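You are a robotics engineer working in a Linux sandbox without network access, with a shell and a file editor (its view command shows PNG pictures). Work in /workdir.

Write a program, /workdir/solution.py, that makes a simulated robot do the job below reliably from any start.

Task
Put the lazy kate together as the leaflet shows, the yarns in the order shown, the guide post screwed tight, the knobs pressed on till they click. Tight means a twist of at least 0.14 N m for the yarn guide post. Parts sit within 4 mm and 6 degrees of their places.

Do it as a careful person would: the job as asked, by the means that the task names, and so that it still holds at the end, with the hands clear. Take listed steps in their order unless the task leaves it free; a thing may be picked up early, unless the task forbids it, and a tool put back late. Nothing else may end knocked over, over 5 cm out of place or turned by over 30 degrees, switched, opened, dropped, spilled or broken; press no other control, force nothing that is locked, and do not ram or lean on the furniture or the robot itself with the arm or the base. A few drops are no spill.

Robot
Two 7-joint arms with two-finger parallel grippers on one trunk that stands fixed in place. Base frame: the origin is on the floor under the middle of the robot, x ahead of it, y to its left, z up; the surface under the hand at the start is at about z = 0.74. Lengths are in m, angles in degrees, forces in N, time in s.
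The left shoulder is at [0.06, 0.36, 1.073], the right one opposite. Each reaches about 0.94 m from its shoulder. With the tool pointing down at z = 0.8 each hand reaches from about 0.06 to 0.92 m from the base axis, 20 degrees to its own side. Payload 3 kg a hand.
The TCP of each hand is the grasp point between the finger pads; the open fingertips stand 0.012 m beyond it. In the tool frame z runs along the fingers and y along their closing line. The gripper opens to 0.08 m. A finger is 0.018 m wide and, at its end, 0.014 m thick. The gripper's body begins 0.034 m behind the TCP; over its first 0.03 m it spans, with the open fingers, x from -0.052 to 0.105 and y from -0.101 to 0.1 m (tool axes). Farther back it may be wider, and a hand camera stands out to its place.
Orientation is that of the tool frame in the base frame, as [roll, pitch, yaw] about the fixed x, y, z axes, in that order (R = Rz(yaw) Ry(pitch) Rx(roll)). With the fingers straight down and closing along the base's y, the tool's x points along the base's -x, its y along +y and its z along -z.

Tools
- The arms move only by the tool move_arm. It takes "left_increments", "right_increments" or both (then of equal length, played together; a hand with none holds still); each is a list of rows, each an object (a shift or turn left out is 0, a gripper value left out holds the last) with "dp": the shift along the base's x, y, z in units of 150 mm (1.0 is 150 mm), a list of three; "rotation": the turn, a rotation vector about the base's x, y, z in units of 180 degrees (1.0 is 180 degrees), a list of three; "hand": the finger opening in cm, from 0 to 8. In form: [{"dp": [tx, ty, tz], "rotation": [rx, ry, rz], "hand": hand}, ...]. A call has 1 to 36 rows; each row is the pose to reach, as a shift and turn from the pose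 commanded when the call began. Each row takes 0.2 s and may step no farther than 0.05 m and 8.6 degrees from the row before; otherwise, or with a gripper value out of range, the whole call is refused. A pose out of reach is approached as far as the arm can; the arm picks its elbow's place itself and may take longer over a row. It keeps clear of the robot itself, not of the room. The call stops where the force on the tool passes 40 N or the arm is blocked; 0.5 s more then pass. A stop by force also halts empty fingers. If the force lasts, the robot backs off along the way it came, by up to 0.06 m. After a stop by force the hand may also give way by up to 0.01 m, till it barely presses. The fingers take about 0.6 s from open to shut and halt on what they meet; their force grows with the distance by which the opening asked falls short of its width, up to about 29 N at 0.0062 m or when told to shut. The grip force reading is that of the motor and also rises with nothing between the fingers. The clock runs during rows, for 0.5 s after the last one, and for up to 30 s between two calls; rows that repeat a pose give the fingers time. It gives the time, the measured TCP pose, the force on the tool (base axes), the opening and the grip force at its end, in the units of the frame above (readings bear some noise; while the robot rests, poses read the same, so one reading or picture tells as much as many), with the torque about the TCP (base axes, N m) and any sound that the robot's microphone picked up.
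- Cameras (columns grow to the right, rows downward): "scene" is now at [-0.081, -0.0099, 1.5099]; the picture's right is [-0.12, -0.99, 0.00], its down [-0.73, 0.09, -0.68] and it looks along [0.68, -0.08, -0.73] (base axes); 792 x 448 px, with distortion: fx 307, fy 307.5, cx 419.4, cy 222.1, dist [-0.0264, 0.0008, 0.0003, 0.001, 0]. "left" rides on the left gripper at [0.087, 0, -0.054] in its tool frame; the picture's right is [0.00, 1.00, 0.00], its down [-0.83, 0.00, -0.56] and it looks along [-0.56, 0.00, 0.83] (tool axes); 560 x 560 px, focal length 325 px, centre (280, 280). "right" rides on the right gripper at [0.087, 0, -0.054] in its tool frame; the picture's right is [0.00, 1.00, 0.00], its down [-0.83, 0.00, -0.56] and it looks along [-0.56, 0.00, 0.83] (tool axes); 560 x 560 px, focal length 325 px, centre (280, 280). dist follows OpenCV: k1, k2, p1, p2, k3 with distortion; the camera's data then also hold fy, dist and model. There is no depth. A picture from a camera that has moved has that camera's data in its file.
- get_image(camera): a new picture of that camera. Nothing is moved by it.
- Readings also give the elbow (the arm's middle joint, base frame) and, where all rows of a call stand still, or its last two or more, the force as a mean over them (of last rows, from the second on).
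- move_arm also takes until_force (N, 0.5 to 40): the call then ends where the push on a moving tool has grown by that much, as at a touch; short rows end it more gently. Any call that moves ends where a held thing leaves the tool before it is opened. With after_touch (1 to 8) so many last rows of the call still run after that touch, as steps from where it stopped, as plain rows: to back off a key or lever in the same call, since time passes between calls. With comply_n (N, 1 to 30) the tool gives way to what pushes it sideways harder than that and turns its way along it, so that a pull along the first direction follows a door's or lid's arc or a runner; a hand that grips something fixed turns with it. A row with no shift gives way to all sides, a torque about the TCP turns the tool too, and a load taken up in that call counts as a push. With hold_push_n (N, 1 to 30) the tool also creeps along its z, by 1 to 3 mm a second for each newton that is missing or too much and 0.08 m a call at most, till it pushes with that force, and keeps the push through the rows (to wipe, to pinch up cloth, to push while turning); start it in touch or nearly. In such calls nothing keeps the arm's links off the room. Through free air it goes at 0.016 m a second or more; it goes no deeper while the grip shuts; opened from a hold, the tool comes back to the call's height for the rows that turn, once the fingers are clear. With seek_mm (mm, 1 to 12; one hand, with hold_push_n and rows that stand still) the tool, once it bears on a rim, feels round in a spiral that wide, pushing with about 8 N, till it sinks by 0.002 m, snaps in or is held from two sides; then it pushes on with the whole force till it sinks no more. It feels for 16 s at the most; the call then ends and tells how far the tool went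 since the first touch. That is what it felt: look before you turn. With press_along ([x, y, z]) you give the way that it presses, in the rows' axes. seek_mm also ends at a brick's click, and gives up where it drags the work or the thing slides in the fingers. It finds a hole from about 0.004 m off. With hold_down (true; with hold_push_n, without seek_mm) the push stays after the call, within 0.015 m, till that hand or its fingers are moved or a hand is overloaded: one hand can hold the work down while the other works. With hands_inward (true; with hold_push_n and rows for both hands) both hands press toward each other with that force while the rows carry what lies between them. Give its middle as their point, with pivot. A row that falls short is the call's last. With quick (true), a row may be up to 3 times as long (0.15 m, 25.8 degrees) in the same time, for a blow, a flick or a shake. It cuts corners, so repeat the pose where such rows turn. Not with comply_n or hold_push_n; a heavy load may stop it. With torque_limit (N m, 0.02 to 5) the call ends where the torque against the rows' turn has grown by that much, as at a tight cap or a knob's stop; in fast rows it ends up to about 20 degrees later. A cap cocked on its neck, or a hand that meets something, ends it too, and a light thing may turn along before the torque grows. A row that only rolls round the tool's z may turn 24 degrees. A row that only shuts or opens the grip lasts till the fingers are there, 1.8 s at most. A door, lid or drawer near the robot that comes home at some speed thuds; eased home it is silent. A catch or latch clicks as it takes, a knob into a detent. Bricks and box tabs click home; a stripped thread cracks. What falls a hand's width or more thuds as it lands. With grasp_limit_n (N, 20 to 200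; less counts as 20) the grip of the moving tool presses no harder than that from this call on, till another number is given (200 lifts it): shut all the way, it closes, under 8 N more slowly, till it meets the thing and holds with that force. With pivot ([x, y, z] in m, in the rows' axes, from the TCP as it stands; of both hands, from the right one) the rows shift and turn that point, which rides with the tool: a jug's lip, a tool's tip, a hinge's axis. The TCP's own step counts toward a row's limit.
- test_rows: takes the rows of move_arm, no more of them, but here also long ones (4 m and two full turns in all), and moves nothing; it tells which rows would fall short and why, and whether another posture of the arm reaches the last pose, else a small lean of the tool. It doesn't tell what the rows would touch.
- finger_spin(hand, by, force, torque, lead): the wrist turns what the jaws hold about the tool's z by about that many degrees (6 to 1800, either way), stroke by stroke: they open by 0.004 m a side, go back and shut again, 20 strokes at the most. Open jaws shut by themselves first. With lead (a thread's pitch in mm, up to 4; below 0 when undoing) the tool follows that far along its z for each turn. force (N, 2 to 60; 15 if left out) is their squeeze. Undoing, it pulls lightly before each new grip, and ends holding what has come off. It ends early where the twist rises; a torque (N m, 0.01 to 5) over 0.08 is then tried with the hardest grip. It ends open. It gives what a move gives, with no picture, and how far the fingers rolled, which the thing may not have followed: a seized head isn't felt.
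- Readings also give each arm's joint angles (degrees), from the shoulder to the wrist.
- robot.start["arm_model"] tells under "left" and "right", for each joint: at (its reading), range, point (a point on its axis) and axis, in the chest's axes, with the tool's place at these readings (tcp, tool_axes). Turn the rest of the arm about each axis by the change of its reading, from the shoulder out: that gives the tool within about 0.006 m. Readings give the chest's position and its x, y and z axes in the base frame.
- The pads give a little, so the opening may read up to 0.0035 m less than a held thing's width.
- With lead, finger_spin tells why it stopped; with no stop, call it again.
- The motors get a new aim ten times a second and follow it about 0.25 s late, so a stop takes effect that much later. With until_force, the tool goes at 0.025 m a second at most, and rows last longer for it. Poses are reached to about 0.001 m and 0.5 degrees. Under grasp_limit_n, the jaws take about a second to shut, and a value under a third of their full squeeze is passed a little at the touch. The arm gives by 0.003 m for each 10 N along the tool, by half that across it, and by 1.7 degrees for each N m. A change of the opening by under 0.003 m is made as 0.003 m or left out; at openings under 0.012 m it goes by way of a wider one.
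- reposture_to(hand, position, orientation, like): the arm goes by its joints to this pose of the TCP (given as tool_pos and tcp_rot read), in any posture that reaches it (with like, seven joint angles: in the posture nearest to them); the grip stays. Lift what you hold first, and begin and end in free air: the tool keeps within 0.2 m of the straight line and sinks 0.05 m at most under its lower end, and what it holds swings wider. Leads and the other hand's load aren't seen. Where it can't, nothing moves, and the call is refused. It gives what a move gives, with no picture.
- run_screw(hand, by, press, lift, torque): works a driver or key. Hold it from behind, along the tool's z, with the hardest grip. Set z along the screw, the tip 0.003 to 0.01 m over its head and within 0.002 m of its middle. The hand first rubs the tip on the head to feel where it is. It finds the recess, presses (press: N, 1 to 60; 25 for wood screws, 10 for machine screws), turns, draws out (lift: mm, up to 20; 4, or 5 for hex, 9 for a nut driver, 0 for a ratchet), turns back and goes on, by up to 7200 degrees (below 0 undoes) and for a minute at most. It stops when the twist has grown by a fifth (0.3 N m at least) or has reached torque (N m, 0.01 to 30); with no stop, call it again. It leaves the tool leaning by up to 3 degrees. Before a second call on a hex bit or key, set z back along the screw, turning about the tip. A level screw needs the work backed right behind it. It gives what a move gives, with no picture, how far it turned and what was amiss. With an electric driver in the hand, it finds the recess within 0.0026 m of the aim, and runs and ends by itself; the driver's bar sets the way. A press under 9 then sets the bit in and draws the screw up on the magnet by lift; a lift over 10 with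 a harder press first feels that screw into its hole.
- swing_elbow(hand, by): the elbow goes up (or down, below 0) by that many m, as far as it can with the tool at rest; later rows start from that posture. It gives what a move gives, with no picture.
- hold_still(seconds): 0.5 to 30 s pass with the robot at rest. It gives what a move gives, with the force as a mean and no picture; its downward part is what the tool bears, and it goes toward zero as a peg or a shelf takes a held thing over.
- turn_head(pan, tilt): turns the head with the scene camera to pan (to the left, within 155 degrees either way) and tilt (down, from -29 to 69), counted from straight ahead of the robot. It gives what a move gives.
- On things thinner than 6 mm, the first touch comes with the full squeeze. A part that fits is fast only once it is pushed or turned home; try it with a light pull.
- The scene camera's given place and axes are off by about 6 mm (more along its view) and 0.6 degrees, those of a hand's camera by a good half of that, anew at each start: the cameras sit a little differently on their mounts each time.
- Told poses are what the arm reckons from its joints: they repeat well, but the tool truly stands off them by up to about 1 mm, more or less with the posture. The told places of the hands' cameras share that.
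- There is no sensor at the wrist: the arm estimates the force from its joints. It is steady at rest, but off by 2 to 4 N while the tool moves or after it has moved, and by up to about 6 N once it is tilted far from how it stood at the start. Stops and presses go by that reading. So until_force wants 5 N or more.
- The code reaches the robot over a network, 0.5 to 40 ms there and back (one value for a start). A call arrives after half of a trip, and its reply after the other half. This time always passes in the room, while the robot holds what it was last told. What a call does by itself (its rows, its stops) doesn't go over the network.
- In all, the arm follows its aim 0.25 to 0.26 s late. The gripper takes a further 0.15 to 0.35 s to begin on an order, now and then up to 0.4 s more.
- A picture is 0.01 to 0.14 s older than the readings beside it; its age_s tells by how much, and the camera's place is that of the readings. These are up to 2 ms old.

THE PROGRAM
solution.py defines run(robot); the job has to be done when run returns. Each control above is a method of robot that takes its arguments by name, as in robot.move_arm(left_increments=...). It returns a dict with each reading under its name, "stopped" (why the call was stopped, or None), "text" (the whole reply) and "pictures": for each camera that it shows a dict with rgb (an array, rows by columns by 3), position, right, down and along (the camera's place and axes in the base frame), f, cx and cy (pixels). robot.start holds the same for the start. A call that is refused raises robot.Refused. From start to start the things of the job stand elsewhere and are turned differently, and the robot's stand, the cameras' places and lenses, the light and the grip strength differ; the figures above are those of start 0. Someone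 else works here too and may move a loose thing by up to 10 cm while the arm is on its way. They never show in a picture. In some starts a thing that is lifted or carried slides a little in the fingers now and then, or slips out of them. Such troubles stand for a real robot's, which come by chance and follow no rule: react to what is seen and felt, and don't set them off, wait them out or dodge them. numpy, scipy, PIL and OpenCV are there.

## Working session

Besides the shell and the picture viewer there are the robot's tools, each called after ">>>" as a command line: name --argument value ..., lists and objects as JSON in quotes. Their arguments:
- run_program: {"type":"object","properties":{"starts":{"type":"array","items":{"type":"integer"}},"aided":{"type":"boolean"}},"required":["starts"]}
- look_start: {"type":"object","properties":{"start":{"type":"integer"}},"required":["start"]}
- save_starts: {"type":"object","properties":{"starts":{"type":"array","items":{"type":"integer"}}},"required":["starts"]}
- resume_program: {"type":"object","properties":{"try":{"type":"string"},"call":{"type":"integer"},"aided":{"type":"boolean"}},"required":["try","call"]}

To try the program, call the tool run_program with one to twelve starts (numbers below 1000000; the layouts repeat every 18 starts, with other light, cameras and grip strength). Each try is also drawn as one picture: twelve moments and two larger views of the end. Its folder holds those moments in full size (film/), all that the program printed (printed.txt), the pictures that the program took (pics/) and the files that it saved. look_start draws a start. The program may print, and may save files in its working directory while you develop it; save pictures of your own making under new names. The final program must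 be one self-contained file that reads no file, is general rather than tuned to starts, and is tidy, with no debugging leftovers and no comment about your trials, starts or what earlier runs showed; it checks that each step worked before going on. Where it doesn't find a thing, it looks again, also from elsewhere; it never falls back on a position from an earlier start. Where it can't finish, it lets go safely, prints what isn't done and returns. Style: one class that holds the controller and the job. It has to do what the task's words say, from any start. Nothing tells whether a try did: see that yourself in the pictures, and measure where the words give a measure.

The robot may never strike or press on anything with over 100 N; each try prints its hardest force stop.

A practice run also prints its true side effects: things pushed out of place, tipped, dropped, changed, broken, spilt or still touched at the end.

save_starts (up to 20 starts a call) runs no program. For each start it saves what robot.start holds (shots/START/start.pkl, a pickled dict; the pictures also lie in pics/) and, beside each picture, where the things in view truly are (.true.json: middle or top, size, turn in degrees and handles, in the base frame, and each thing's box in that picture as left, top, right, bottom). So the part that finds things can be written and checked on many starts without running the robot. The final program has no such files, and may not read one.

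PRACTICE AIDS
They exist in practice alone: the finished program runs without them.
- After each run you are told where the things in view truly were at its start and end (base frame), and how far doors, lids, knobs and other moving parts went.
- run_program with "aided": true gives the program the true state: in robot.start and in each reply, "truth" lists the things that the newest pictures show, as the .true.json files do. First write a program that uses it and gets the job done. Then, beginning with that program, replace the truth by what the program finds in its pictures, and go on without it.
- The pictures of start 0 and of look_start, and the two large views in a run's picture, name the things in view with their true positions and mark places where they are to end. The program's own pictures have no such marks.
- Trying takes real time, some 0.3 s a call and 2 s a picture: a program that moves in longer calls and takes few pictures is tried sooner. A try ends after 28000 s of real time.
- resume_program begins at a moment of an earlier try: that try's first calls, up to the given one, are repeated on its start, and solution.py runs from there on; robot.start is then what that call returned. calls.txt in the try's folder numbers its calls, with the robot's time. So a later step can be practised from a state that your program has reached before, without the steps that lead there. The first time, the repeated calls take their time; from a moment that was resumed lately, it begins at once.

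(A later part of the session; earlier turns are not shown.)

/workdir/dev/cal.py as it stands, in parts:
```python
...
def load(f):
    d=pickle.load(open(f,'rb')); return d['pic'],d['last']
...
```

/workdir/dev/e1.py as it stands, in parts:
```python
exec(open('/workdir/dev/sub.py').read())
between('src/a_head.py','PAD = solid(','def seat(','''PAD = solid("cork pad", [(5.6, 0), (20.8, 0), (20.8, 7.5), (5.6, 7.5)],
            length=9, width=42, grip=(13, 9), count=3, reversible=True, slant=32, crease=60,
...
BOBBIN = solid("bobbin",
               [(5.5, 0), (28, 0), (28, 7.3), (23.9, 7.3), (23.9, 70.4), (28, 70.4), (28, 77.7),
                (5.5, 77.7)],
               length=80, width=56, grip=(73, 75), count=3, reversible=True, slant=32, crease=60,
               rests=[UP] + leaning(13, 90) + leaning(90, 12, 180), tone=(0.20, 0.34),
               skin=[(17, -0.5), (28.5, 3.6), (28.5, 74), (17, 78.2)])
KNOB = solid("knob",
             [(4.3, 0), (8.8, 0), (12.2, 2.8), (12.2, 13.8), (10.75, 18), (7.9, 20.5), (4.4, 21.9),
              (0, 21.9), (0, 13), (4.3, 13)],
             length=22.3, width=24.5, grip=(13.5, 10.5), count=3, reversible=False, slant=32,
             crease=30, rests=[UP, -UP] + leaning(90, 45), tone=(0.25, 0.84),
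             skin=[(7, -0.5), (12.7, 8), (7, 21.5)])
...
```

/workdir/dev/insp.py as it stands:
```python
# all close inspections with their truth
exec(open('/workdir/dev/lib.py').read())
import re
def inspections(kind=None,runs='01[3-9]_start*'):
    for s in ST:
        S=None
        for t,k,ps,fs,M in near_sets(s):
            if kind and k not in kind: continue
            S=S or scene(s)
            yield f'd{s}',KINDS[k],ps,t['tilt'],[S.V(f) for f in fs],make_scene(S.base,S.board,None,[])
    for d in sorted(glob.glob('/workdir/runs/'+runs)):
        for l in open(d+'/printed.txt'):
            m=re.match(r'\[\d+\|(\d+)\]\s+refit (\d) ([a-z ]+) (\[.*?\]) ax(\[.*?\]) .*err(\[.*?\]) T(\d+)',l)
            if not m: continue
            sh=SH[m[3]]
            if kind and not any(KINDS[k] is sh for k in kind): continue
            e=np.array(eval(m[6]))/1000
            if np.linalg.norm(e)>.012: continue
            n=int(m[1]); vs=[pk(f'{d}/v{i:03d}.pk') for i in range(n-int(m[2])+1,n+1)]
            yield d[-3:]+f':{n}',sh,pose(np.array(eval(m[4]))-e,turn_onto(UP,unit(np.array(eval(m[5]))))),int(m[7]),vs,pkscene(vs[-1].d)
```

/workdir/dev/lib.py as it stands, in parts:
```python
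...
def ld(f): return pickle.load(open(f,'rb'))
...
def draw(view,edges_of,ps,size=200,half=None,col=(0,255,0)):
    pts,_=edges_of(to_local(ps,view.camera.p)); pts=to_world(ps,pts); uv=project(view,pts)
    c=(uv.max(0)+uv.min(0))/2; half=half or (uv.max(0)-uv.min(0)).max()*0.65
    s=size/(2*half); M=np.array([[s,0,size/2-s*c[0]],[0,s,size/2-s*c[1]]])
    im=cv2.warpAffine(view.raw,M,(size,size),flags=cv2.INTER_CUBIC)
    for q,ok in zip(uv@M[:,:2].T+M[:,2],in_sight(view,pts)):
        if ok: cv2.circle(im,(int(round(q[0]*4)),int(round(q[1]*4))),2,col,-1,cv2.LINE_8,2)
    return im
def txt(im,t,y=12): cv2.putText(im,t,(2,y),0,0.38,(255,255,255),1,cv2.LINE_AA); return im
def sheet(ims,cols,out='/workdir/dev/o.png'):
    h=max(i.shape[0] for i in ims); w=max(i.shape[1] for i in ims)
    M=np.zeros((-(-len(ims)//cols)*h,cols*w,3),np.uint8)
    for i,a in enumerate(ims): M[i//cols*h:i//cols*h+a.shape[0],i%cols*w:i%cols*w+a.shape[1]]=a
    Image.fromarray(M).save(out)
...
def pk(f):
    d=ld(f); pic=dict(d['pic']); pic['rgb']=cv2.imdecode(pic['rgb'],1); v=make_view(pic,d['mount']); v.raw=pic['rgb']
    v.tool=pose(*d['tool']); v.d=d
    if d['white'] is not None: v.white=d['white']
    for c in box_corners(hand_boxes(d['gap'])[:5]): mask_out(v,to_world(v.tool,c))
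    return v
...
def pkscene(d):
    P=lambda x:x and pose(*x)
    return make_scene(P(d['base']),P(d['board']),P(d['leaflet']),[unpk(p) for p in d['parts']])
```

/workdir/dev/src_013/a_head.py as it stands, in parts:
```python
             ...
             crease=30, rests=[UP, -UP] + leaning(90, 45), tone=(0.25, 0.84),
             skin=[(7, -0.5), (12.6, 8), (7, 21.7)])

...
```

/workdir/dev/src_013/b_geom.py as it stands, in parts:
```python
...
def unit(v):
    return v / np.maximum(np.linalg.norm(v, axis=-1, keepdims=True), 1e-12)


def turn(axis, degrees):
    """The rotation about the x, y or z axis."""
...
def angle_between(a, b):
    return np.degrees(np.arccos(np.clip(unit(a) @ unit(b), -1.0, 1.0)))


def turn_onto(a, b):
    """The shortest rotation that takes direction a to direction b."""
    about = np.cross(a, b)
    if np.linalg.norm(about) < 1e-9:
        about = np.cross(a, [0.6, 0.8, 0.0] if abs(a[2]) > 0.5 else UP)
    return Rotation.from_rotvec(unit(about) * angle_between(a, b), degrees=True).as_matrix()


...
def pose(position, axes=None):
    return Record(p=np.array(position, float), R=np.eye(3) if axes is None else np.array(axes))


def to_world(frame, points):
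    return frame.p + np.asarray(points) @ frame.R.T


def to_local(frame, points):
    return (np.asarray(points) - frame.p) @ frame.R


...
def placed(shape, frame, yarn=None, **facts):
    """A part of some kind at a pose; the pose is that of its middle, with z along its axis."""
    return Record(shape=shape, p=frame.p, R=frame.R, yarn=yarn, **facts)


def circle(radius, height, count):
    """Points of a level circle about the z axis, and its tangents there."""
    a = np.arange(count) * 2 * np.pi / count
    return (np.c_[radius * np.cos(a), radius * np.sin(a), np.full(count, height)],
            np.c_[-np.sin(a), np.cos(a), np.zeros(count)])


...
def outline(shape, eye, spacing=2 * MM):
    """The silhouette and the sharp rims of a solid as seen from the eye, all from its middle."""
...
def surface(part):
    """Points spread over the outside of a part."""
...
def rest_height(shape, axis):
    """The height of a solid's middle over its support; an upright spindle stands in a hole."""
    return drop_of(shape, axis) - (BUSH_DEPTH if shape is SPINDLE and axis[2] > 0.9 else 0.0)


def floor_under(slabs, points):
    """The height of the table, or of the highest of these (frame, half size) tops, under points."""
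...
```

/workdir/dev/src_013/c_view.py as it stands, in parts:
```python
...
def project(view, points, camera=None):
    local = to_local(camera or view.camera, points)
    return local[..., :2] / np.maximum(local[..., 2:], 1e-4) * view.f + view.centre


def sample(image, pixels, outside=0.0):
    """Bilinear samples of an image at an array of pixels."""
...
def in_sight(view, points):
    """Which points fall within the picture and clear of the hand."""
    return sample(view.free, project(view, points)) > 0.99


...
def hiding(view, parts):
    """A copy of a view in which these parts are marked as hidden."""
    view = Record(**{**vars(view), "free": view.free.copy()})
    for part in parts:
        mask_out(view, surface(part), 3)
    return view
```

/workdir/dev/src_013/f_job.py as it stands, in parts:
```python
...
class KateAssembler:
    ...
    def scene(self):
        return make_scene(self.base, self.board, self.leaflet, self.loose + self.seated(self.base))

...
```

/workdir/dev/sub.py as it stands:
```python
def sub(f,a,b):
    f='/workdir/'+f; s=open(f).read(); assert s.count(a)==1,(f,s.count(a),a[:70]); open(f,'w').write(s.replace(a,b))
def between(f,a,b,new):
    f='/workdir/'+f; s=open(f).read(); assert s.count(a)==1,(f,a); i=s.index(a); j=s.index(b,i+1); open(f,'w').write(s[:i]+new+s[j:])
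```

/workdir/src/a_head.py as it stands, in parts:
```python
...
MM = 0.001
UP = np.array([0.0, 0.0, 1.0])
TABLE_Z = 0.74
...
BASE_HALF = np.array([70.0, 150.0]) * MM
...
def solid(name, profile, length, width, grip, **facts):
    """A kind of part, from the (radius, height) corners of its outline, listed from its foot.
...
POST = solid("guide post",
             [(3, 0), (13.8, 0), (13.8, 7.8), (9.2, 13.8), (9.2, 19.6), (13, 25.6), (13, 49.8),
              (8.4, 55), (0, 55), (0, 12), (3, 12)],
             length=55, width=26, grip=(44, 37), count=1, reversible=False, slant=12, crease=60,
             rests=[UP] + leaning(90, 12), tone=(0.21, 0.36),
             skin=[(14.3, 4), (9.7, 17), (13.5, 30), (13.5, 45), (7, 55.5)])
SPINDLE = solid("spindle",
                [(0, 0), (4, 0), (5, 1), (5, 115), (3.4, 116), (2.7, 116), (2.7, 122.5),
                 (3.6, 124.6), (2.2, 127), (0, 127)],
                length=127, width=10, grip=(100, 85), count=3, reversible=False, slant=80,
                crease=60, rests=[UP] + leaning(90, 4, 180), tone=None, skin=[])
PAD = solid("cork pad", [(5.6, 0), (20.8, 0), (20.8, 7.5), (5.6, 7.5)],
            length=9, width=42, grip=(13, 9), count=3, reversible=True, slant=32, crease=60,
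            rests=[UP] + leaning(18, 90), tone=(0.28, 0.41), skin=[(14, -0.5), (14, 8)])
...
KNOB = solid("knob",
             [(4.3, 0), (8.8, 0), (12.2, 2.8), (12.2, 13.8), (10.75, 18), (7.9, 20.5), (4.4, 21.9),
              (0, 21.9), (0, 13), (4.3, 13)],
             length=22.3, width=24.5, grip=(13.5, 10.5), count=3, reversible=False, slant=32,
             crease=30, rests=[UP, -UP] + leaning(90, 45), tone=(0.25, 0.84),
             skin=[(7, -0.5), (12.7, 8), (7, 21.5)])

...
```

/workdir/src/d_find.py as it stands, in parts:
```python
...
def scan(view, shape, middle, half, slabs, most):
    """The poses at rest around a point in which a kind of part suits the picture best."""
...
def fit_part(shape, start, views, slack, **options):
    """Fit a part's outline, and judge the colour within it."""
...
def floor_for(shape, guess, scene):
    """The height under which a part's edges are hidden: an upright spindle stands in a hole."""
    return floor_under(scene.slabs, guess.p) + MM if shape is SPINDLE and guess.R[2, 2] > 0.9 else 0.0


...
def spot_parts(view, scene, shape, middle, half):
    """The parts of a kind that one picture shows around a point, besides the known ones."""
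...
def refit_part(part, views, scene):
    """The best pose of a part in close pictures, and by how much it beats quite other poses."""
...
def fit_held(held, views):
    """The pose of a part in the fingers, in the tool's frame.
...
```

```bash
cd /workdir && cat > dev/k2.py <<'E'
exec(open('/workdir/dev/insp.py').read())
ims=[];n=0
for name,sh,ps,T,vs,sc in inspections(['knob']):
    if T==0 and name not in('d3','110:110'): continue
    r,lead=refit_part(placed(sh,pose(ps.p+[.002,-.002,0])),vs,sc)
    for v in vs[:2]: ims.append(txt(draw(v,lambda e:outline(KNOB,e,1*MM),r,210),f'{name} T{T} {angle_between(r.R[:,2],UP):.0f} {r.score:.2f}'))
sheet(ims,6)
E
python3 dev/k2.py
```

```text
(no output)
```

View /workdir/dev/o.png

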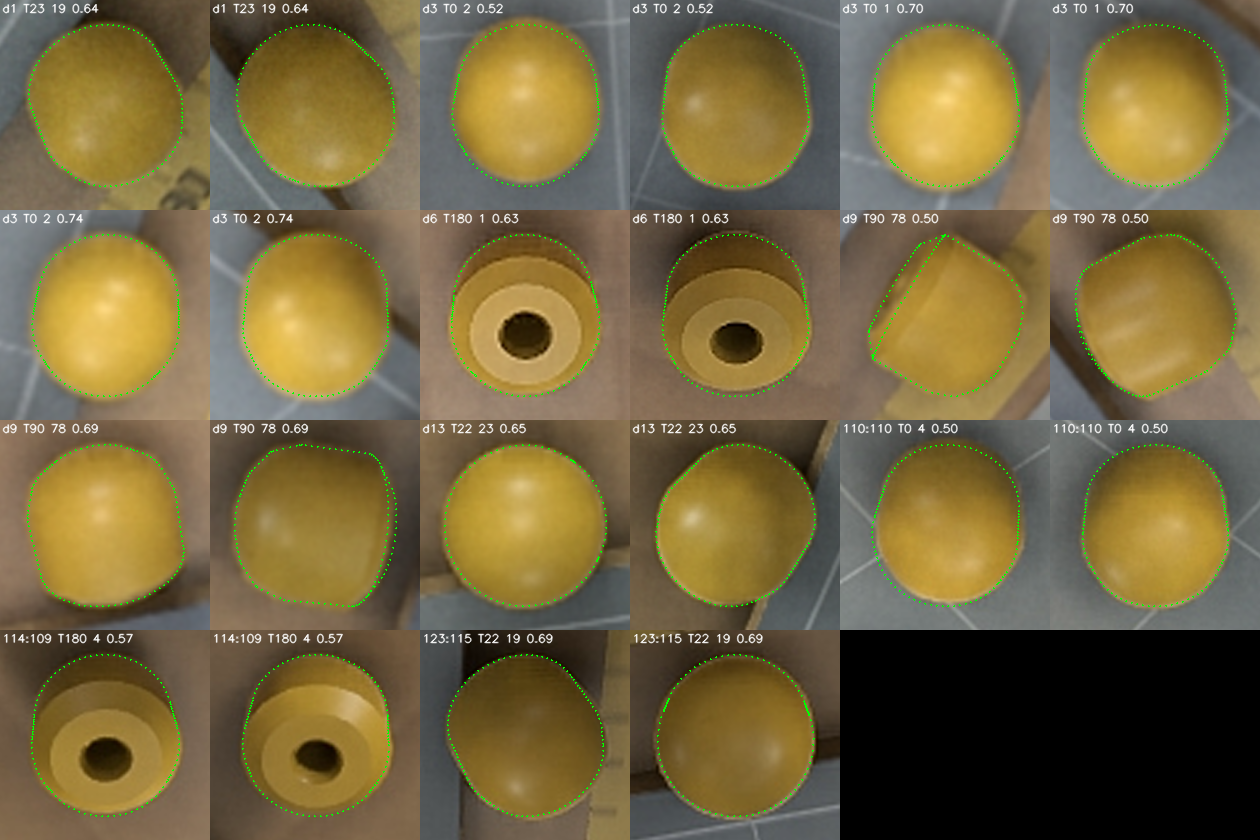

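```bash
cd /workdir && cat > dev/e2.py <<'E'
exec(open('/workdir/dev/sub.py').read())
between('src/d_find.py','def refit_part(','def fit_held(','''def bore_is_up(knob, views):
    """Whether a knob's top has a dark spot in its middle; its outline is much the same either way."""
    def brightness(view, radii):
        points = knob.p + np.vstack([circle(r * MM, KNOB.length / 2, 12)[0] for r in radii])
        return sample(view.rgb, project(view, points)).sum(axis=1)

    bore_is_up.r = [np.percentile(brightness(view, (0.5, 2, 3.5)), 25)
                      / np.median(brightness(view, (7, 8))) for view in views]
    return np.median(bore_is_up.r) < 0.5


def settled(part, views, scene):
    """A part fitted anew, standing or lying level on what is under it."""
    shape, axis = part.shape, part.R[:, 2]
    axis = unit(axis * ([0, 0, 1] if abs(axis[2]) > 0.7 else [1, 1, 0]))
    height = floor_under(scene.slabs, part.p) + rest_height(shape, axis)
    slack = (np.eye(3), [4 * MM, 4 * MM, 0.3 * MM, 0.3, 0.3, 12.0])
    return fit_part(shape, pose([*part.p[:2], height], turn_onto(UP, axis)), views, slack)


def refit_part(part, views, scene):
    """The best pose of a part in close pictures, and by how much it beats quite other poses."""
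    shape = part.shape
    starts = [part] + scan(views[0], shape, part.p, (25 * MM, 25 * MM), scene.slabs, 2)
    if shape is KNOB or shape is PAD or (shape is BOBBIN and part.R[2, 2] > 0.5):
        starts += [pose(part.p, turn_onto(UP, axis)) for axis in shape.rests
                   if shape is KNOB or axis[2] > 0.5]
    elif part.R[2, 2] < 0.5:
        starts += [pose(start.p, start.R @ turn("x", 180)) for start in starts]
    slack = (np.eye(3), [6 * MM, 6 * MM, 5 * MM, 12.0, 12.0, 12.0])
    fits = [fit_part(shape, start, views, slack, reaches=(8.0, 5.0, 3.0, 2.0, 1.5, 1.5),
                     floor=floor_for(shape, start, scene)) for start in starts]
    if shape is KNOB:
        bore_up = bore_is_up(max(fits, key=lambda fit: fit.score), views)
        fits = [fit for fit in fits if (fit.R[2, 2] < -0.5) == bore_up] or fits
    for fit in fits:
        fit.merit = fit.score - 0.1
    if shape is not SPINDLE:
        for fit in [settled(fit, views, scene) for fit in fits]:
            fit.merit = fit.score
            fits.append(fit)
    best = max(fits, key=lambda fit: fit.merit)
    if shape.reversible and best.R[2, 2] < 0:
        best.R = best.R @ turn("x", 180)
    alike = (np.abs if shape.reversible else np.array)([fit.R[:, 2] @ best.R[:, 2] for fit in fits])
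    best.all = fits
    return best, best.merit - max([0.0] + [fit.merit for fit, a in zip(fits, alike) if a < 0.8])


''')
E
python3 dev/e2.py
cat > dev/t5.py <<'E'
exec(open('/workdir/dev/insp.py').read())
for name,sh,ps,T,vs,sc in inspections(sys.argv[1:]):
    r,lead=refit_part(placed(sh,pose(ps.p+[.002,-.002,0],ps.R if sh is not KNOB else np.eye(3))),vs,sc)
    tilt=angle_between(r.R[:,2],UP); S=surface(r)
    lo=max([f for f in r.all if f.merit<f.score],key=lambda f:f.score); st=max([f for f in r.all if f.merit==f.score]+[Record(score=0,p=lo.p)],key=lambda f:f.score)
    print(name,sh.name[:6],'T',T,'->',round(tilt),'loose %.2f (%.0f) set %.2f c%.2f lead %.2f'%(lo.score,angle_between(lo.R[:,2],UP),st.score,r.colour,lead),np.round((lo.p-ps.p)*1000,1),np.round((st.p-ps.p)*1000,1),np.round(bore_is_up.r,2) if sh is KNOB else '','<<<<' if abs(tilt-T)>8 or lead<.08 else '')
E
time python3 dev/t5.py knob > dev/t5.out;  grep -v "T 0 " dev/t5.out; grep "T 0 " dev/t5.out | cut -d' ' -f1,6- | awk 'NR%2'
```

```text
d1 knob T 23 -> 19 loose 0.64 (19) set 0.36 c0.65 lead 0.18 [-0.3  1.4 -0. ] [-1.3  0.8 -2.7] [0.98 1.06] 
d6 knob T 180 -> 180 loose 0.37 (163) set 0.59 c0.53 lead 0.59 [-1.8  0.5  0.7] [-1.8  0.5 -0.1] [0.25 0.43] 
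d9 knob T 90 -> 90 loose 0.50 (78) set 0.44 c0.59 lead 0.05 [-1.4 -0.4 -0.6] [-1.8 -0.3  0.2] [1.05 1.02] <<<<
d9 knob T 90 -> 78 loose 0.69 (78) set 0.57 c0.66 lead 0.12 [-0.9 -0.4 -0.7] [-1.  -0.2  0.1] [1.06 1.  ] <<<<
d13 knob T 22 -> 23 loose 0.65 (23) set 0.44 c0.62 lead 0.11 [ 0.   0.9 -0.5] [-0.2  1.1 -2.8] [1.09 0.96] 
114:109 knob T 180 -> 180 loose 0.29 (158) set 0.48 c0.76 lead 0.48 [-0.1  0.8  1.2] [-0.3  1.1  0.4] [0.35 0.56] 
123:115 knob T 22 -> 19 loose 0.69 (19) set 0.40 c0.65 lead 0.18 [ 0.1  0.3 -1.2] [-0.7  0.4 -2.7] [1.06 0.95] 
d0 3 loose 0.70 (3) set 0.59 c0.74 lead 0.12 [ 0.7 -1.4 -2.2] [-0.2 -1.1  0.1] [1.11 1.1 ] 
d0 4 loose 0.74 (4) set 0.56 c0.70 lead 0.16 [ 0.7 -1.4 -2.1] [-0.  -1.3  0. ] [1.08 1.11] 
d1 0 loose 0.73 (1) set 0.70 c0.72 lead 0.32 [ 0.3  1.1 -0.7] [ 0.1  1.3 -0. ] [1.13 1.03] 
d2 0 loose 0.74 (2) set 0.72 c0.78 lead 0.20 [ 1.5 -1.7 -0.7] [ 1.3 -1.6  0. ] [1.1  1.09] 
d3 0 loose 0.52 (2) set 0.44 c0.68 lead 0.07 [ 0.6 -1.7 -2.3] [ 0.2 -0.2  0.1] [1.14 1.01] <<<<
d3 2 loose 0.74 (2) set 0.44 c0.74 lead 0.16 [ 0.1 -1.1 -3.9] [-1.4 -1.   0.1] [1.13 1.06] 
d5 0 loose 0.76 (1) set 0.68 c0.81 lead 0.17 [-1.1 -1.7 -1.5] [-1.7 -1.6  0. ] [1.1  1.06] 
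d6 2 loose 0.80 (2) set 0.70 c0.78 lead 0.16 [-1.1 -0.6 -1.5] [-1.6 -0.6 -0. ] [1.08 1.13] 
d9 0 loose 0.80 (1) set 0.77 c0.74 lead 0.33 [-0.8 -0.3 -0.4] [-1.  -0.2  0. ] [1.1  1.01] 
d11 0 loose 0.66 (5) set 0.64 c0.57 lead 0.18 [-1.6 -0.4 -0.2] [-1.6 -0.4  0.1] [1.13 1.04] 
d12 0 loose 0.79 (3) set 0.71 c0.71 lead 0.19 [-0.6  0.3 -1.3] [-1.1  0.5  0. ] [1.14 1.09] 
d12 0 loose 0.67 (8) set 0.58 c0.73 lead 0.14 [-0.9  0.5 -1.2] [-1.4  0.9  0.1] [1.13 1.1 ] 
d13 0 loose 0.80 (2) set 0.77 c0.76 lead 0.24 [-0.2  0.6 -0.9] [-0.5  0.8  0. ] [1.12 1.12] 
d14 0 loose 0.76 (5) set 0.71 c0.68 lead 0.24 [-0.9 -1.7 -0.2] [-0.9 -1.7  0.1] [1.08 1.14] 
d16 0 loose 0.71 (1) set 0.70 c0.59 lead 0.33 [-1.2 -1.   0.3] [-1.2 -0.9  0.2] [1.14 0.94] 
d16 3 loose 0.71 (3) set 0.58 c0.60 lead 0.21 [-0.6 -1.8 -1.3] [-1.1 -1.4 -0.1] [1.07 1.04] 
108:115 0 loose 0.78 (3) set 0.73 c0.71 lead 0.37 [ 0.4  0.8 -0.4] [0.3 0.7 0. ] [1.12 1.  ] 
110:103 0 loose 0.79 (2) set 0.76 c0.71 lead 0.43 [0.  0.6 0.4] [-0.1  0.6  0.2] [1.   1.04] 
110:111 0 loose 0.54 (2) set 0.53 c0.78 lead 0.24 [0.3 1.  0.2] [ 0.4  1.  -0. ] [1.09 1.04 1.03] 
111:114 0 loose 0.57 (2) set 0.53 c0.57 lead 0.18 [-0.6  0.6  0.1] [-0.4  0.9  1.1] [1.09 1.  ] 
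111:128 0 loose 0.68 (0) set 0.60 c0.69 lead 0.22 [-0.7 -0.9  0.1] [-0.9 -0.8  1. ] [1.01 1.15] 
115:114 3 loose 0.71 (3) set 0.57 c0.66 lead 0.23 [1.2 0.3 0.4] [ 1.3 -0.1 -0.4] [1.08 1.18] 
119:103 2 loose 0.82 (2) set 0.69 c0.76 lead 0.40 [-0.9 -0.9 -1.2] [-0.9 -0.9 -0.6] [1.03 1.03] 
119:117 0 loose 0.76 (2) set 0.73 c0.64 lead 0.34 [ 0.3 -1.9  0.3] [ 0.4 -2.   0.2] [1.07 1.09] 
123:122 0 loose 0.80 (1) set 0.76 c0.67 lead 0.38 [-0.   0.5 -0.2] [-0.   0.5  0.1] [1.08 1.01] 
124:119 0 loose 0.80 (1) set 0.76 c0.76 lead 0.39 [ 0.8 -0.3 -0.7] [ 0.7 -0.2 -0.4] [1.09 0.99] 
real	0m29.864s
user	0m30.659s
sys	0m0.285s
```

```bash
cd /workdir && cat > dev/k3.py <<'E'
exec(open('/workdir/dev/insp.py').read())
data=[]
for name,sh,ps,T,vs,sc in inspections(['knob']):
    if T in(90,180) or (T==0 and ':' in name):
        r,lead=refit_part(placed(sh,pose(ps.p)),vs,sc); data.append((T,settled(r,vs,sc),vs,sc))
def mk(x):
    return solid("knob",[(x[0],0),(x[1],0),(x[2],x[3]),(x[4],x[5]),(x[6],x[7]),(x[8],x[9]),(x[10],x[11]),(0,x[11]),(0,13),(x[0],13)],length=x[11],width=24.5,grip=(13.5,10.5),crease=30,tone=KNOB.tone,skin=[])
def sc_(x):
    s=mk(x); out=[]
    for T,p,vs,sc in data:
        f=fit_part(s,p,vs,(np.eye(3),[2*MM,2*MM,.6*MM,.3,.3,5]),reaches=(3.,2,1.5)); out.append(f.score)
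    out=np.array(out); w=np.array([1 if d[0]==0 else 4 for d in data])
    return (out*w).sum()/w.sum(),out
x=np.array([4.3,8.8,12.2,2.8,12.2,13.8,10.75,18,7.9,20.5,4.4,21.9]); b,o=sc_(x); print(b,np.round(o,2))
for st in(.5,.5,.3,.15):
    for i in range(len(x)):
        for sg in(1,-1):
            while True:
                y=x.copy(); y[i]+=sg*st; c,o2=sc_(y)
                if c>b+.0005: x,b,o=y,c,o2
                else: break
    print(round(b,3),np.round(x,2).tolist(),np.round(o,2))
print([d[0] for d in data])
E
time python3 dev/k3.py
```

```text
0.6298588568724568 [0.6  0.45 0.59 0.76 0.77 0.72 0.77 0.49 0.54 0.7  0.55 0.5  0.67 0.51
 0.75 0.67 0.77 0.8  0.73 0.73 0.79 0.8  0.67 0.78 0.78]
0.638 [3.8, 8.8, 12.2, 2.8, 12.2, 13.8, 10.75, 18.0, 8.4, 20.5, 4.4, 22.4] [0.61 0.42 0.65 0.76 0.77 0.72 0.77 0.49 0.55 0.7  0.56 0.5  0.68 0.53
 0.75 0.66 0.77 0.81 0.73 0.76 0.8  0.79 0.67 0.78 0.78]
0.638 [3.8, 8.8, 12.2, 2.8, 12.2, 13.8, 10.75, 18.0, 8.4, 20.5, 4.4, 22.4] [0.61 0.42 0.65 0.76 0.77 0.72 0.77 0.49 0.55 0.7  0.56 0.5  0.68 0.53
 0.75 0.66 0.77 0.81 0.73 0.76 0.8  0.79 0.67 0.78 0.78]
0.638 [3.8, 8.8, 12.2, 2.8, 12.2, 13.8, 10.75, 18.0, 8.4, 20.5, 4.4, 22.4] [0.61 0.42 0.65 0.76 0.77 0.72 0.77 0.49 0.55 0.7  0.56 0.5  0.68 0.53
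 0.75 0.66 0.77 0.81 0.73 0.76 0.8  0.79 0.67 0.78 0.78]
0.643 [3.95, 8.95, 12.2, 2.8, 12.2, 13.8, 10.75, 18.0, 8.4, 20.5, 4.4, 22.25] [0.63 0.43 0.64 0.76 0.77 0.72 0.77 0.49 0.55 0.7  0.55 0.5  0.68 0.55
 0.75 0.66 0.78 0.8  0.73 0.76 0.8  0.8  0.67 0.78 0.78]
[180, 90, 90, 0, 0, 0, 0, 0, 0, 0, 0, 0, 0, 180, 0, 0, 0, 0, 0, 0, 0, 0, 0, 0, 0]
real	0m34.126s
user	0m33.992s
sys	0m0.758s
```

```bash
cd /workdir && cat > dev/e3.py <<'E'
exec(open('/workdir/dev/sub.py').read())
sub('src/a_head.py','''[(4.3, 0), (8.8, 0), (12.2, 2.8), (12.2, 13.8), (10.75, 18), (7.9, 20.5), (4.4, 21.9),
              (0, 21.9), (0, 13), (4.3, 13)]''','''[(4, 0), (8.9, 0), (12.2, 2.8), (12.2, 13.8), (10.75, 18), (8.4, 20.5), (4.4, 22.2),
              (0, 22.2), (0, 13), (4, 13)]''')
sub('src/a_head.py','(7, 21.5)])','(7, 21.7)])')
between('src/d_find.py','    bore_is_up.r = [','def settled','''    return any(np.percentile(brightness(view, (0.5, 2, 3.5)), 25)
               < 0.7 * np.median(brightness(view, (7, 8))) for view in views)


''')
sub('src/d_find.py','''        fit.merit = fit.score - 0.1
''','''        on_rim = np.linalg.norm(surface(fit)[:, None] - scene.rims, axis=2).min() < 6 * MM
        fit.merit = fit.score - (0.08 if on_rim else 0.18)
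''')
E
python3 dev/e3.py; sed -i 's/,np.round(bore_is_up.r,2) if sh is KNOB else ..//' dev/t5.py
time python3 dev/t5.py > dev/t5.out; wc -l dev/t5.out; grep '<<' dev/t5.out; echo; grep -v "T 0 " dev/t5.out | grep -v spindl | cut -d' ' -f1-14 | tr '\n' ';'
```

```text
278 dev/t5.out
d9 knob T 90 -> 90 loose 0.47 (80) set 0.41 c0.59 lead 0.05 [-1.3 -0.5 -0.8] [-1.8 -0.2  0.2] <<<<

d0 guide  T 91 -> 90 loose 0.65 (90) set 0.64 c0.89 lead;d0 cork p T 15 -> 14 loose 0.62 (14) set 0.32 c0.97 lead;d0 cork p T 22 -> 21 loose 0.51 (21) set 0.21 c0.95 lead;d1 guide  T 91 -> 89 loose 0.61 (89) set 0.52 c0.86 lead;d1 cork p T 21 -> 21 loose 0.64 (21) set 0.25 c0.94 lead;d1 cork p T 19 -> 19 loose 0.62 (19) set 0.23 c0.90 lead;d1 knob T 23 -> 19 loose 0.64 (19) set 0.38 c0.64 lead 0.19;d2 bobbin T 16 -> 16 loose 0.45 (16) set 0.10 c0.85 lead 0.37;d2 guide  T 91 -> 90 loose 0.71 (90) set 0.62 c0.74 lead;d2 cork p T 15 -> 14 loose 0.60 (14) set 0.30 c0.94 lead;d3 guide  T 91 -> 90 loose 0.55 (90) set 0.53 c0.92 lead;d3 cork p T 17 -> 16 loose 0.59 (16) set 0.34 c0.97 lead;d5 bobbin T 15 -> 15 loose 0.51 (15) set 0.14 c0.84 lead 0.43;d5 bobbin T 14 -> 14 loose 0.56 (14) set 0.15 c0.86 lead 0.48;d5 guide  T 91 -> 90 loose 0.74 (90) set 0.64 c0.64 lead;d5 cork p T 19 -> 19 loose 0.62 (19) set 0.27 c0.97 lead;d6 guide  T 91 -> 90 loose 0.76 (90) set 0.65 c0.70 lead;d6 cork p T 15 -> 14 loose 0.67 (14) set 0.41 c0.98 lead;d6 knob T 180 -> 180 loose 0.39 (163) set 0.62 c0.53 lead 0.62;d9 guide  T 91 -> 90 loose 0.71 (91) set 0.63 c0.84 lead;d9 knob T 90 -> 90 loose 0.47 (80) set 0.41 c0.59 lead 0.05;d9 knob T 90 -> 90 loose 0.67 (80) set 0.61 c0.62 lead 0.18;d11 bobbin T 13 -> 13 loose 0.62 (13) set 0.14 c0.85 lead 0.54;d11 guide  T 91 -> 90 loose 0.62 (89) set 0.61 c0.86 lead;d12 guide  T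 91 -> 90 loose 0.74 (91) set 0.68 c0.69 lead;d12 cork p T 17 -> 17 loose 0.69 (17) set 0.34 c0.98 lead;d13 guide  T 91 -> 90 loose 0.72 (91) set 0.69 c0.74 lead;d13 knob T 22 -> 23 loose 0.64 (23) set 0.41 c0.61 lead 0.15;d14 bobbin T 13 -> 12 loose 0.52 (12) set 0.15 c0.91 lead 0.44;d14 guide  T 91 -> 90 loose 0.57 (91) set 0.54 c0.93 lead;d14 cork p T 20 -> 19 loose 0.58 (19) set 0.24 c0.89 lead;d14 cork p T 20 -> 19 loose 0.60 (19) set 0.23 c0.98 lead;d16 bobbin T 15 -> 15 loose 0.40 (15) set 0.13 c0.86 lead 0.32;d16 guide  T 91 -> 90 loose 0.68 (91) set 0.67 c0.75 lead;d16 cork p T 18 -> 18 loose 0.56 (18) set 0.20 c0.88 lead;108:21 guide  T 91 -> 90 loose 0.58 (90) set 0.55 c0.85 lead;108:26 guide  T 88 -> 86 loose 0.62 (86) set 0.46 c0.88 lead;108:69 cork p T 22 -> 20 loose 0.54 (20) set 0.20 c0.85 lead;108:76 cork p T 15 -> 15 loose 0.59 (15) set 0.25 c0.91 lead;109:21 guide  T 91 -> 90 loose 0.55 (90) set 0.51 c0.84 lead;109:26 guide  T 87 -> 90 loose 0.59 (87) set 0.49 c0.85 lead;109:65 cork p T 21 -> 21 loose 0.63 (21) set 0.22 c0.95 lead;109:72 cork p T 19 -> 19 loose 0.60 (19) set 0.25 c0.95 lead;110:21 guide  T 91 -> 90 loose 0.70 (91) set 0.66 c0.92 lead;110:71 cork p T 15 -> 16 loose 0.65 (16) set 0.25 c0.97 lead;110:82 bobbin T 16 -> 16 loose 0.60 (16) set 0.12 c0.88 lead 0.44;111:21 guide  T 91 -> 90 loose 0.54 (90) set 0.46 c0.88 lead;111:80 cork p T 17 -> 16 loose 0.58 (16) set 0.18 c0.92 lead;113:21 guide  T 91 -> 90 loose 0.64 (90) set 0.58 c0.84 lead;114:21 guide  T 91 -> 90 loose 0.70 (91) set 0.66 c0.89 lead;114:79 cork p T 15 -> 16 loose 0.61 (16) set 0.20 c0.92 lead;114:109 knob T 180 -> 180 loose 0.28 (158) set 0.53 c0.76 lead 0.53;115:21 guide  T 91 -> 90 loose 0.69 (91) set 0.65 c0.87 lead;117:21 guide  T 91 -> 90 loose 0.74 (91) set 0.70 c0.87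 lead;119:21 guide  T 91 -> 90 loose 0.61 (89) set 0.59 c0.87 lead;119:80 bobbin T 13 -> 13 loose 0.53 (13) set 0.13 c0.86 lead 0.45;119:96 bobbin T 13 -> 13 loose 0.55 (13) set 0.14 c0.86 lead 0.47;123:21 guide  T 91 -> 90 loose 0.59 (89) set 0.56 c0.91 lead;123:26 guide  T 91 -> 90 loose 0.60 (89) set 0.56 c0.88 lead;123:115 knob T 22 -> 19 loose 0.70 (19) set 0.37 c0.64 lead 0.24;124:21 guide  T 91 -> 90 loose 0.67 (90) set 0.64 c0.88 lead;124:27 guide  T 91 -> 90 loose 0.69 (91) set 0.66 c0.77 lead;124:30 guide  T 91 -> 90 loose 0.68 (91) set 0.64 c0.85 lead;124:68 cork p T 18 -> 18 loose 0.63 (18) set 0.26 c0.95 lead;124:96 bobbin T 15 -> 15 loose 0.47 (15) set 0.14 c0.90 lead 0.39;124:105 bobbin T 15 -> 15 loose 0.48 (15) set 0.13 c0.87 lead 0.40;
real	2m20.646s
user	2m23.343s
sys	0m1.257s
```

```bash
cd /workdir && cat > dev/sur.py <<'E'
exec(open('/workdir/dev/lib.py').read())
import re
TN={'guide post':'guide post','spindle':'spindle','cork pad':'cork','bobbin':'bobbin','knob':'knob'}
def surveys(runs='01[3-9]_start*'):
    for d in sorted(glob.glob('/workdir/runs/'+runs)):
        for f in sorted(glob.glob(d+'/v*.pk')):
            x=ld(f)
            if x['leaflet'] is None or x['held'] or x['white'] is None: continue
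            c=np.array(x['pic']['position']); a=np.array(x['pic']['along']); dist=(c[2]-.748)/-a[2]
            if dist>.29 and a[2]<-.7: yield d[-3:]+':'+f[-6:-3],f,dist
def truth_of(v,part):
    c=[t for t in v.d['truth'] if TN[part.shape.name] in t['name']]
    if not c: return 9,None
    t=min(c,key=lambda t:np.linalg.norm(np.array(t['centre'])-part.p))
    return np.linalg.norm(np.array(t['centre'])-part.p-(part.R[:,2]*.01 if part.shape is POST else 0)),t
E
cat > dev/t6.py <<'E'
exec(open('/workdir/dev/sur.py').read())
out=[]
L=list(surveys())
k=int(sys.argv[1])
for name,f,dist in L[k::2]:
    if name[:3] in('113','121') and int(name[4:])>50: continue
    v=pk(f); sc=pkscene(v.d); seated=[p for p in sc.parts if (np.abs(to_local(sc.base,p.p)[:2])<BASE_HALF).all()]
    w=hiding(v,seated); mid=v.camera.p+v.camera.R[:,2]*dist*.9; mid[2]=TABLE_Z
    for sh in (BOBBIN,KNOB,PAD,SPINDLE,POST):
        for p in spot_parts(w,sc,sh,mid,(.7*dist,)*2):
            e,t=truth_of(v,p); pts=to_world(p,outline(sh,to_local(p,v.camera.p))[0])
            out.append((name,sh.name,e<.02,p.score,p.colour,in_sight(hiding(v,seated),pts).mean(),p.p,p.R[:,2],f))
pickle.dump(out,open(f'dev/t6_{k}.pk','wb')); print(len(L))
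E
(time python3 dev/t6.py 0) 2>&1 | tail -4 & python3 dev/t6.py 1; wait
cat > dev/t6b.py <<'E'
import pickle,numpy as np
o=pickle.load(open('/workdir/dev/t6_0.pk','rb'))+pickle.load(open('/workdir/dev/t6_1.pk','rb'))
for k in('guide post','spindle','cork pad','bobbin','knob'):
    T=[x for x in o if x[1]==k and x[2]]; F=[x for x in o if x[1]==k and not x[2]]
    print(k,len(T),len(F),'true s',np.percentile([x[3] for x in T],[0,5,20,50]).round(2),'c',np.percentile([x[4] for x in T],[0,5,20,50]).round(2),'vis',np.percentile([x[5] for x in T],[0,5,20,50]).round(2))
    for x in sorted(F,key=lambda x:-x[3])[:9]: print('    ',x[0],'s%.2f c%.2f v%.2f'%x[3:6],x[6].round(3),x[7].round(1))
E
python3 dev/t6b.py
```

```text
253

real	7m43.537s
user	7m40.046s
sys	0m0.491s
guide post 17 34 true s [0.61 0.61 0.65 0.68] c [0.78 0.79 0.82 0.86] vis [0.86 0.97 1.   1.  ]
     111:019 s0.53 c0.69 v1.00 [0.72  0.163 0.802] [-0.  -0.1  1. ]
     124:019 s0.53 c0.64 v1.00 [0.673 0.313 0.801] [-0.  -0.1  1. ]
     121:019 s0.53 c0.66 v1.00 [0.671 0.262 0.801] [-0.  -0.1  1. ]
     121:010 s0.52 c0.85 v0.73 [ 0.85  -0.293  0.754] [-0.2 -1.   0.1]
     114:019 s0.52 c0.57 v1.00 [0.672 0.313 0.802] [-0.  -0.1  1. ]
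     119:019 s0.50 c0.73 v1.00 [0.672 0.211 0.801] [-0.  -0.1  1. ]
     113:049 s0.50 c0.75 v1.00 [0.722 0.212 0.801] [-0.  -0.1  1. ]
     108:019 s0.49 c0.73 v1.00 [0.772 0.315 0.802] [-0.  -0.1  1. ]
     109:010 s0.49 c0.92 v0.68 [ 0.847 -0.269  0.754] [-0.3 -0.9  0.2]
spindle 48 3 true s [0.44 0.49 0.54 0.57] c [1. 1. 1. 1.] vis [0.75 0.97 1.   1.  ]
     113:046 s0.81 c1.00 v1.00 [ 0.643 -0.215  0.82 ] [-0.1  0.   1. ]
     119:010 s0.80 c1.00 v1.00 [ 0.592 -0.214  0.819] [-0.1  0.   1. ]
     114:048 s0.76 c1.00 v1.00 [0.593 0.074 0.82 ] [-0.1 -0.   1. ]
cork pad 79 2 true s [0.48 0.52 0.58 0.67] c [0.66 0.83 0.96 0.98] vis [0.74 0.89 1.   1.  ]
     115:121 s0.47 c0.97 v0.39 [0.781 0.139 0.777] [0.1 0.  1. ]
     115:119 s0.47 c0.97 v0.42 [0.781 0.138 0.777] [0.1 0.  1. ]
bobbin 107 0 true s [0.43 0.51 0.55 0.59] c [0.54 0.75 0.79 0.86] vis [0.49 0.75 1.   1.  ]
knob 89 0 true s [0.45 0.53 0.58 0.77] c [0.52 0.58 0.66 0.72] vis [0.7 1.  1.  1. ]solution:585: RuntimeWarning: Mean of empty slice.
numpy/_core/_methods.py:136: RuntimeWarning: invalid value encountered in divide
  ret = um.true_divide(
```

```bash
cd /workdir && cat dev/t2.py | head -40; echo ----; cat dev/t4.py | head -40; sed -n '/^def scan/,/^def fit_part/p' src/d_find.py | grep -n "mean"; grep -h " held " runs/013_start117/printed.txt | cut -c1-200 | head -5
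```

```text
exec(open('/workdir/dev/lib.py').read())
import time
R='runs/012_start12/'
first=None; ims=[]
for a in [23,24,28,29,38,45,52,59,66,73,82,89,98,107,109,111,113,115,126,128,130]:
    vs=[pk(R+f'v{a:03d}.pk')]+([pk(R+f'v{a+1:03d}.pk')] if a>28 else [])
    held=unpk(vs[0].d['held'])
    if a in(109,111,113,115,128,130): held=first
    first=held; t0=time.time(); r=fit_held(held,vs); c=r.rival[2]
    print(a,held.shape.name,f'{time.time()-t0:.1f}s s{r.rival[0]:.2f}/{r.rival[1]:.2f}',((r.p-held.p)*1000).round(1),f'{slant_of(r)-slant_of(held):.1f}','| rival',((c.p-held.p)*1000).round(1),f'{slant_of(c)-slant_of(held):.1f}')
    if held.shape in (KNOB,PAD,SPINDLE): ims.append(txt(draw(vs[0],lambda e:outline(held.shape,e),compose(vs[0].tool,r),250),str(a)))
sheet(ims,5)
----
exec(open('/workdir/dev/lib.py').read())
ims=[]
for s,a in [(117,23),(110,24),(113,24),(124,33),(108,71),(109,75),(110,91),(123,117)]:
    v=pk(f'runs/013_start{s}/v{a:03d}.pk'); held=unpk(v.d['held']); r=fit_held(held,[v])
    for p,t in((held,'prior'),(r,'fit')): ims.append(txt(draw(v,lambda e:outline(held.shape,e),compose(v.tool,p),310,half=85 if held.shape is not BOBBIN else 170),f'{s} {a} {t}'))
sheet(ims,4)
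9:        eye = (view.camera.p - places.mean(axis=(0, 1))) @ axes
14:            weight *= likeness(view, shape, places[:, :, None] + skin).mean(axis=2)
[94|23]   held s0.58 [-5.5, -0.3, 13.2] d [5.3, -0.3, 3.1] slant 46.9 (was 62.0) roll -0.2 [0.30/0.58] err[-2.4, -3.0, -1.2] T91 TRUE[-2.1, 0.5, 7.1] T91
[101|24]   held s0.58 [-6.6, 0.5, 9.6] d [-1.1, 0.8, -3.6] slant 60.5 (was 46.9) roll -0.6 [0.14/0.58] err[0.8, -0.8, 6.8] T16 TRUE[-3.5, 0.9, 8.7] T16
[110|25]   held s0.57 [-6.5, 0.4, 9.7] d [0.1, -0.1, 0.1] slant 60.3 (was 60.5) roll -0.6 [0.57/0.59] err[0.3, 1.4, 6.9] T2 TRUE[-3.2, 1.0, 9.3] T2
[119|26]   held s0.59 [-6.5, 0.4, 9.7] d [0.0, -0.0, -0.0] slant 60.4 (was 60.3) roll -0.4 [0.59/0.58] err[0.0, 0.5, 6.6] T2 TRUE[-3.3, 0.5, 8.5] T2
[127|27]   held s0.58 [-6.7, 0.4, 9.8] d [-0.1, 0.1, 0.1] slant 60.2 (was 60.4) roll -0.4 [0.58/0.58] err[-0.1, 0.6, 6.7] T2 TRUE[-3.5, 0.5, 8.6] T2
```

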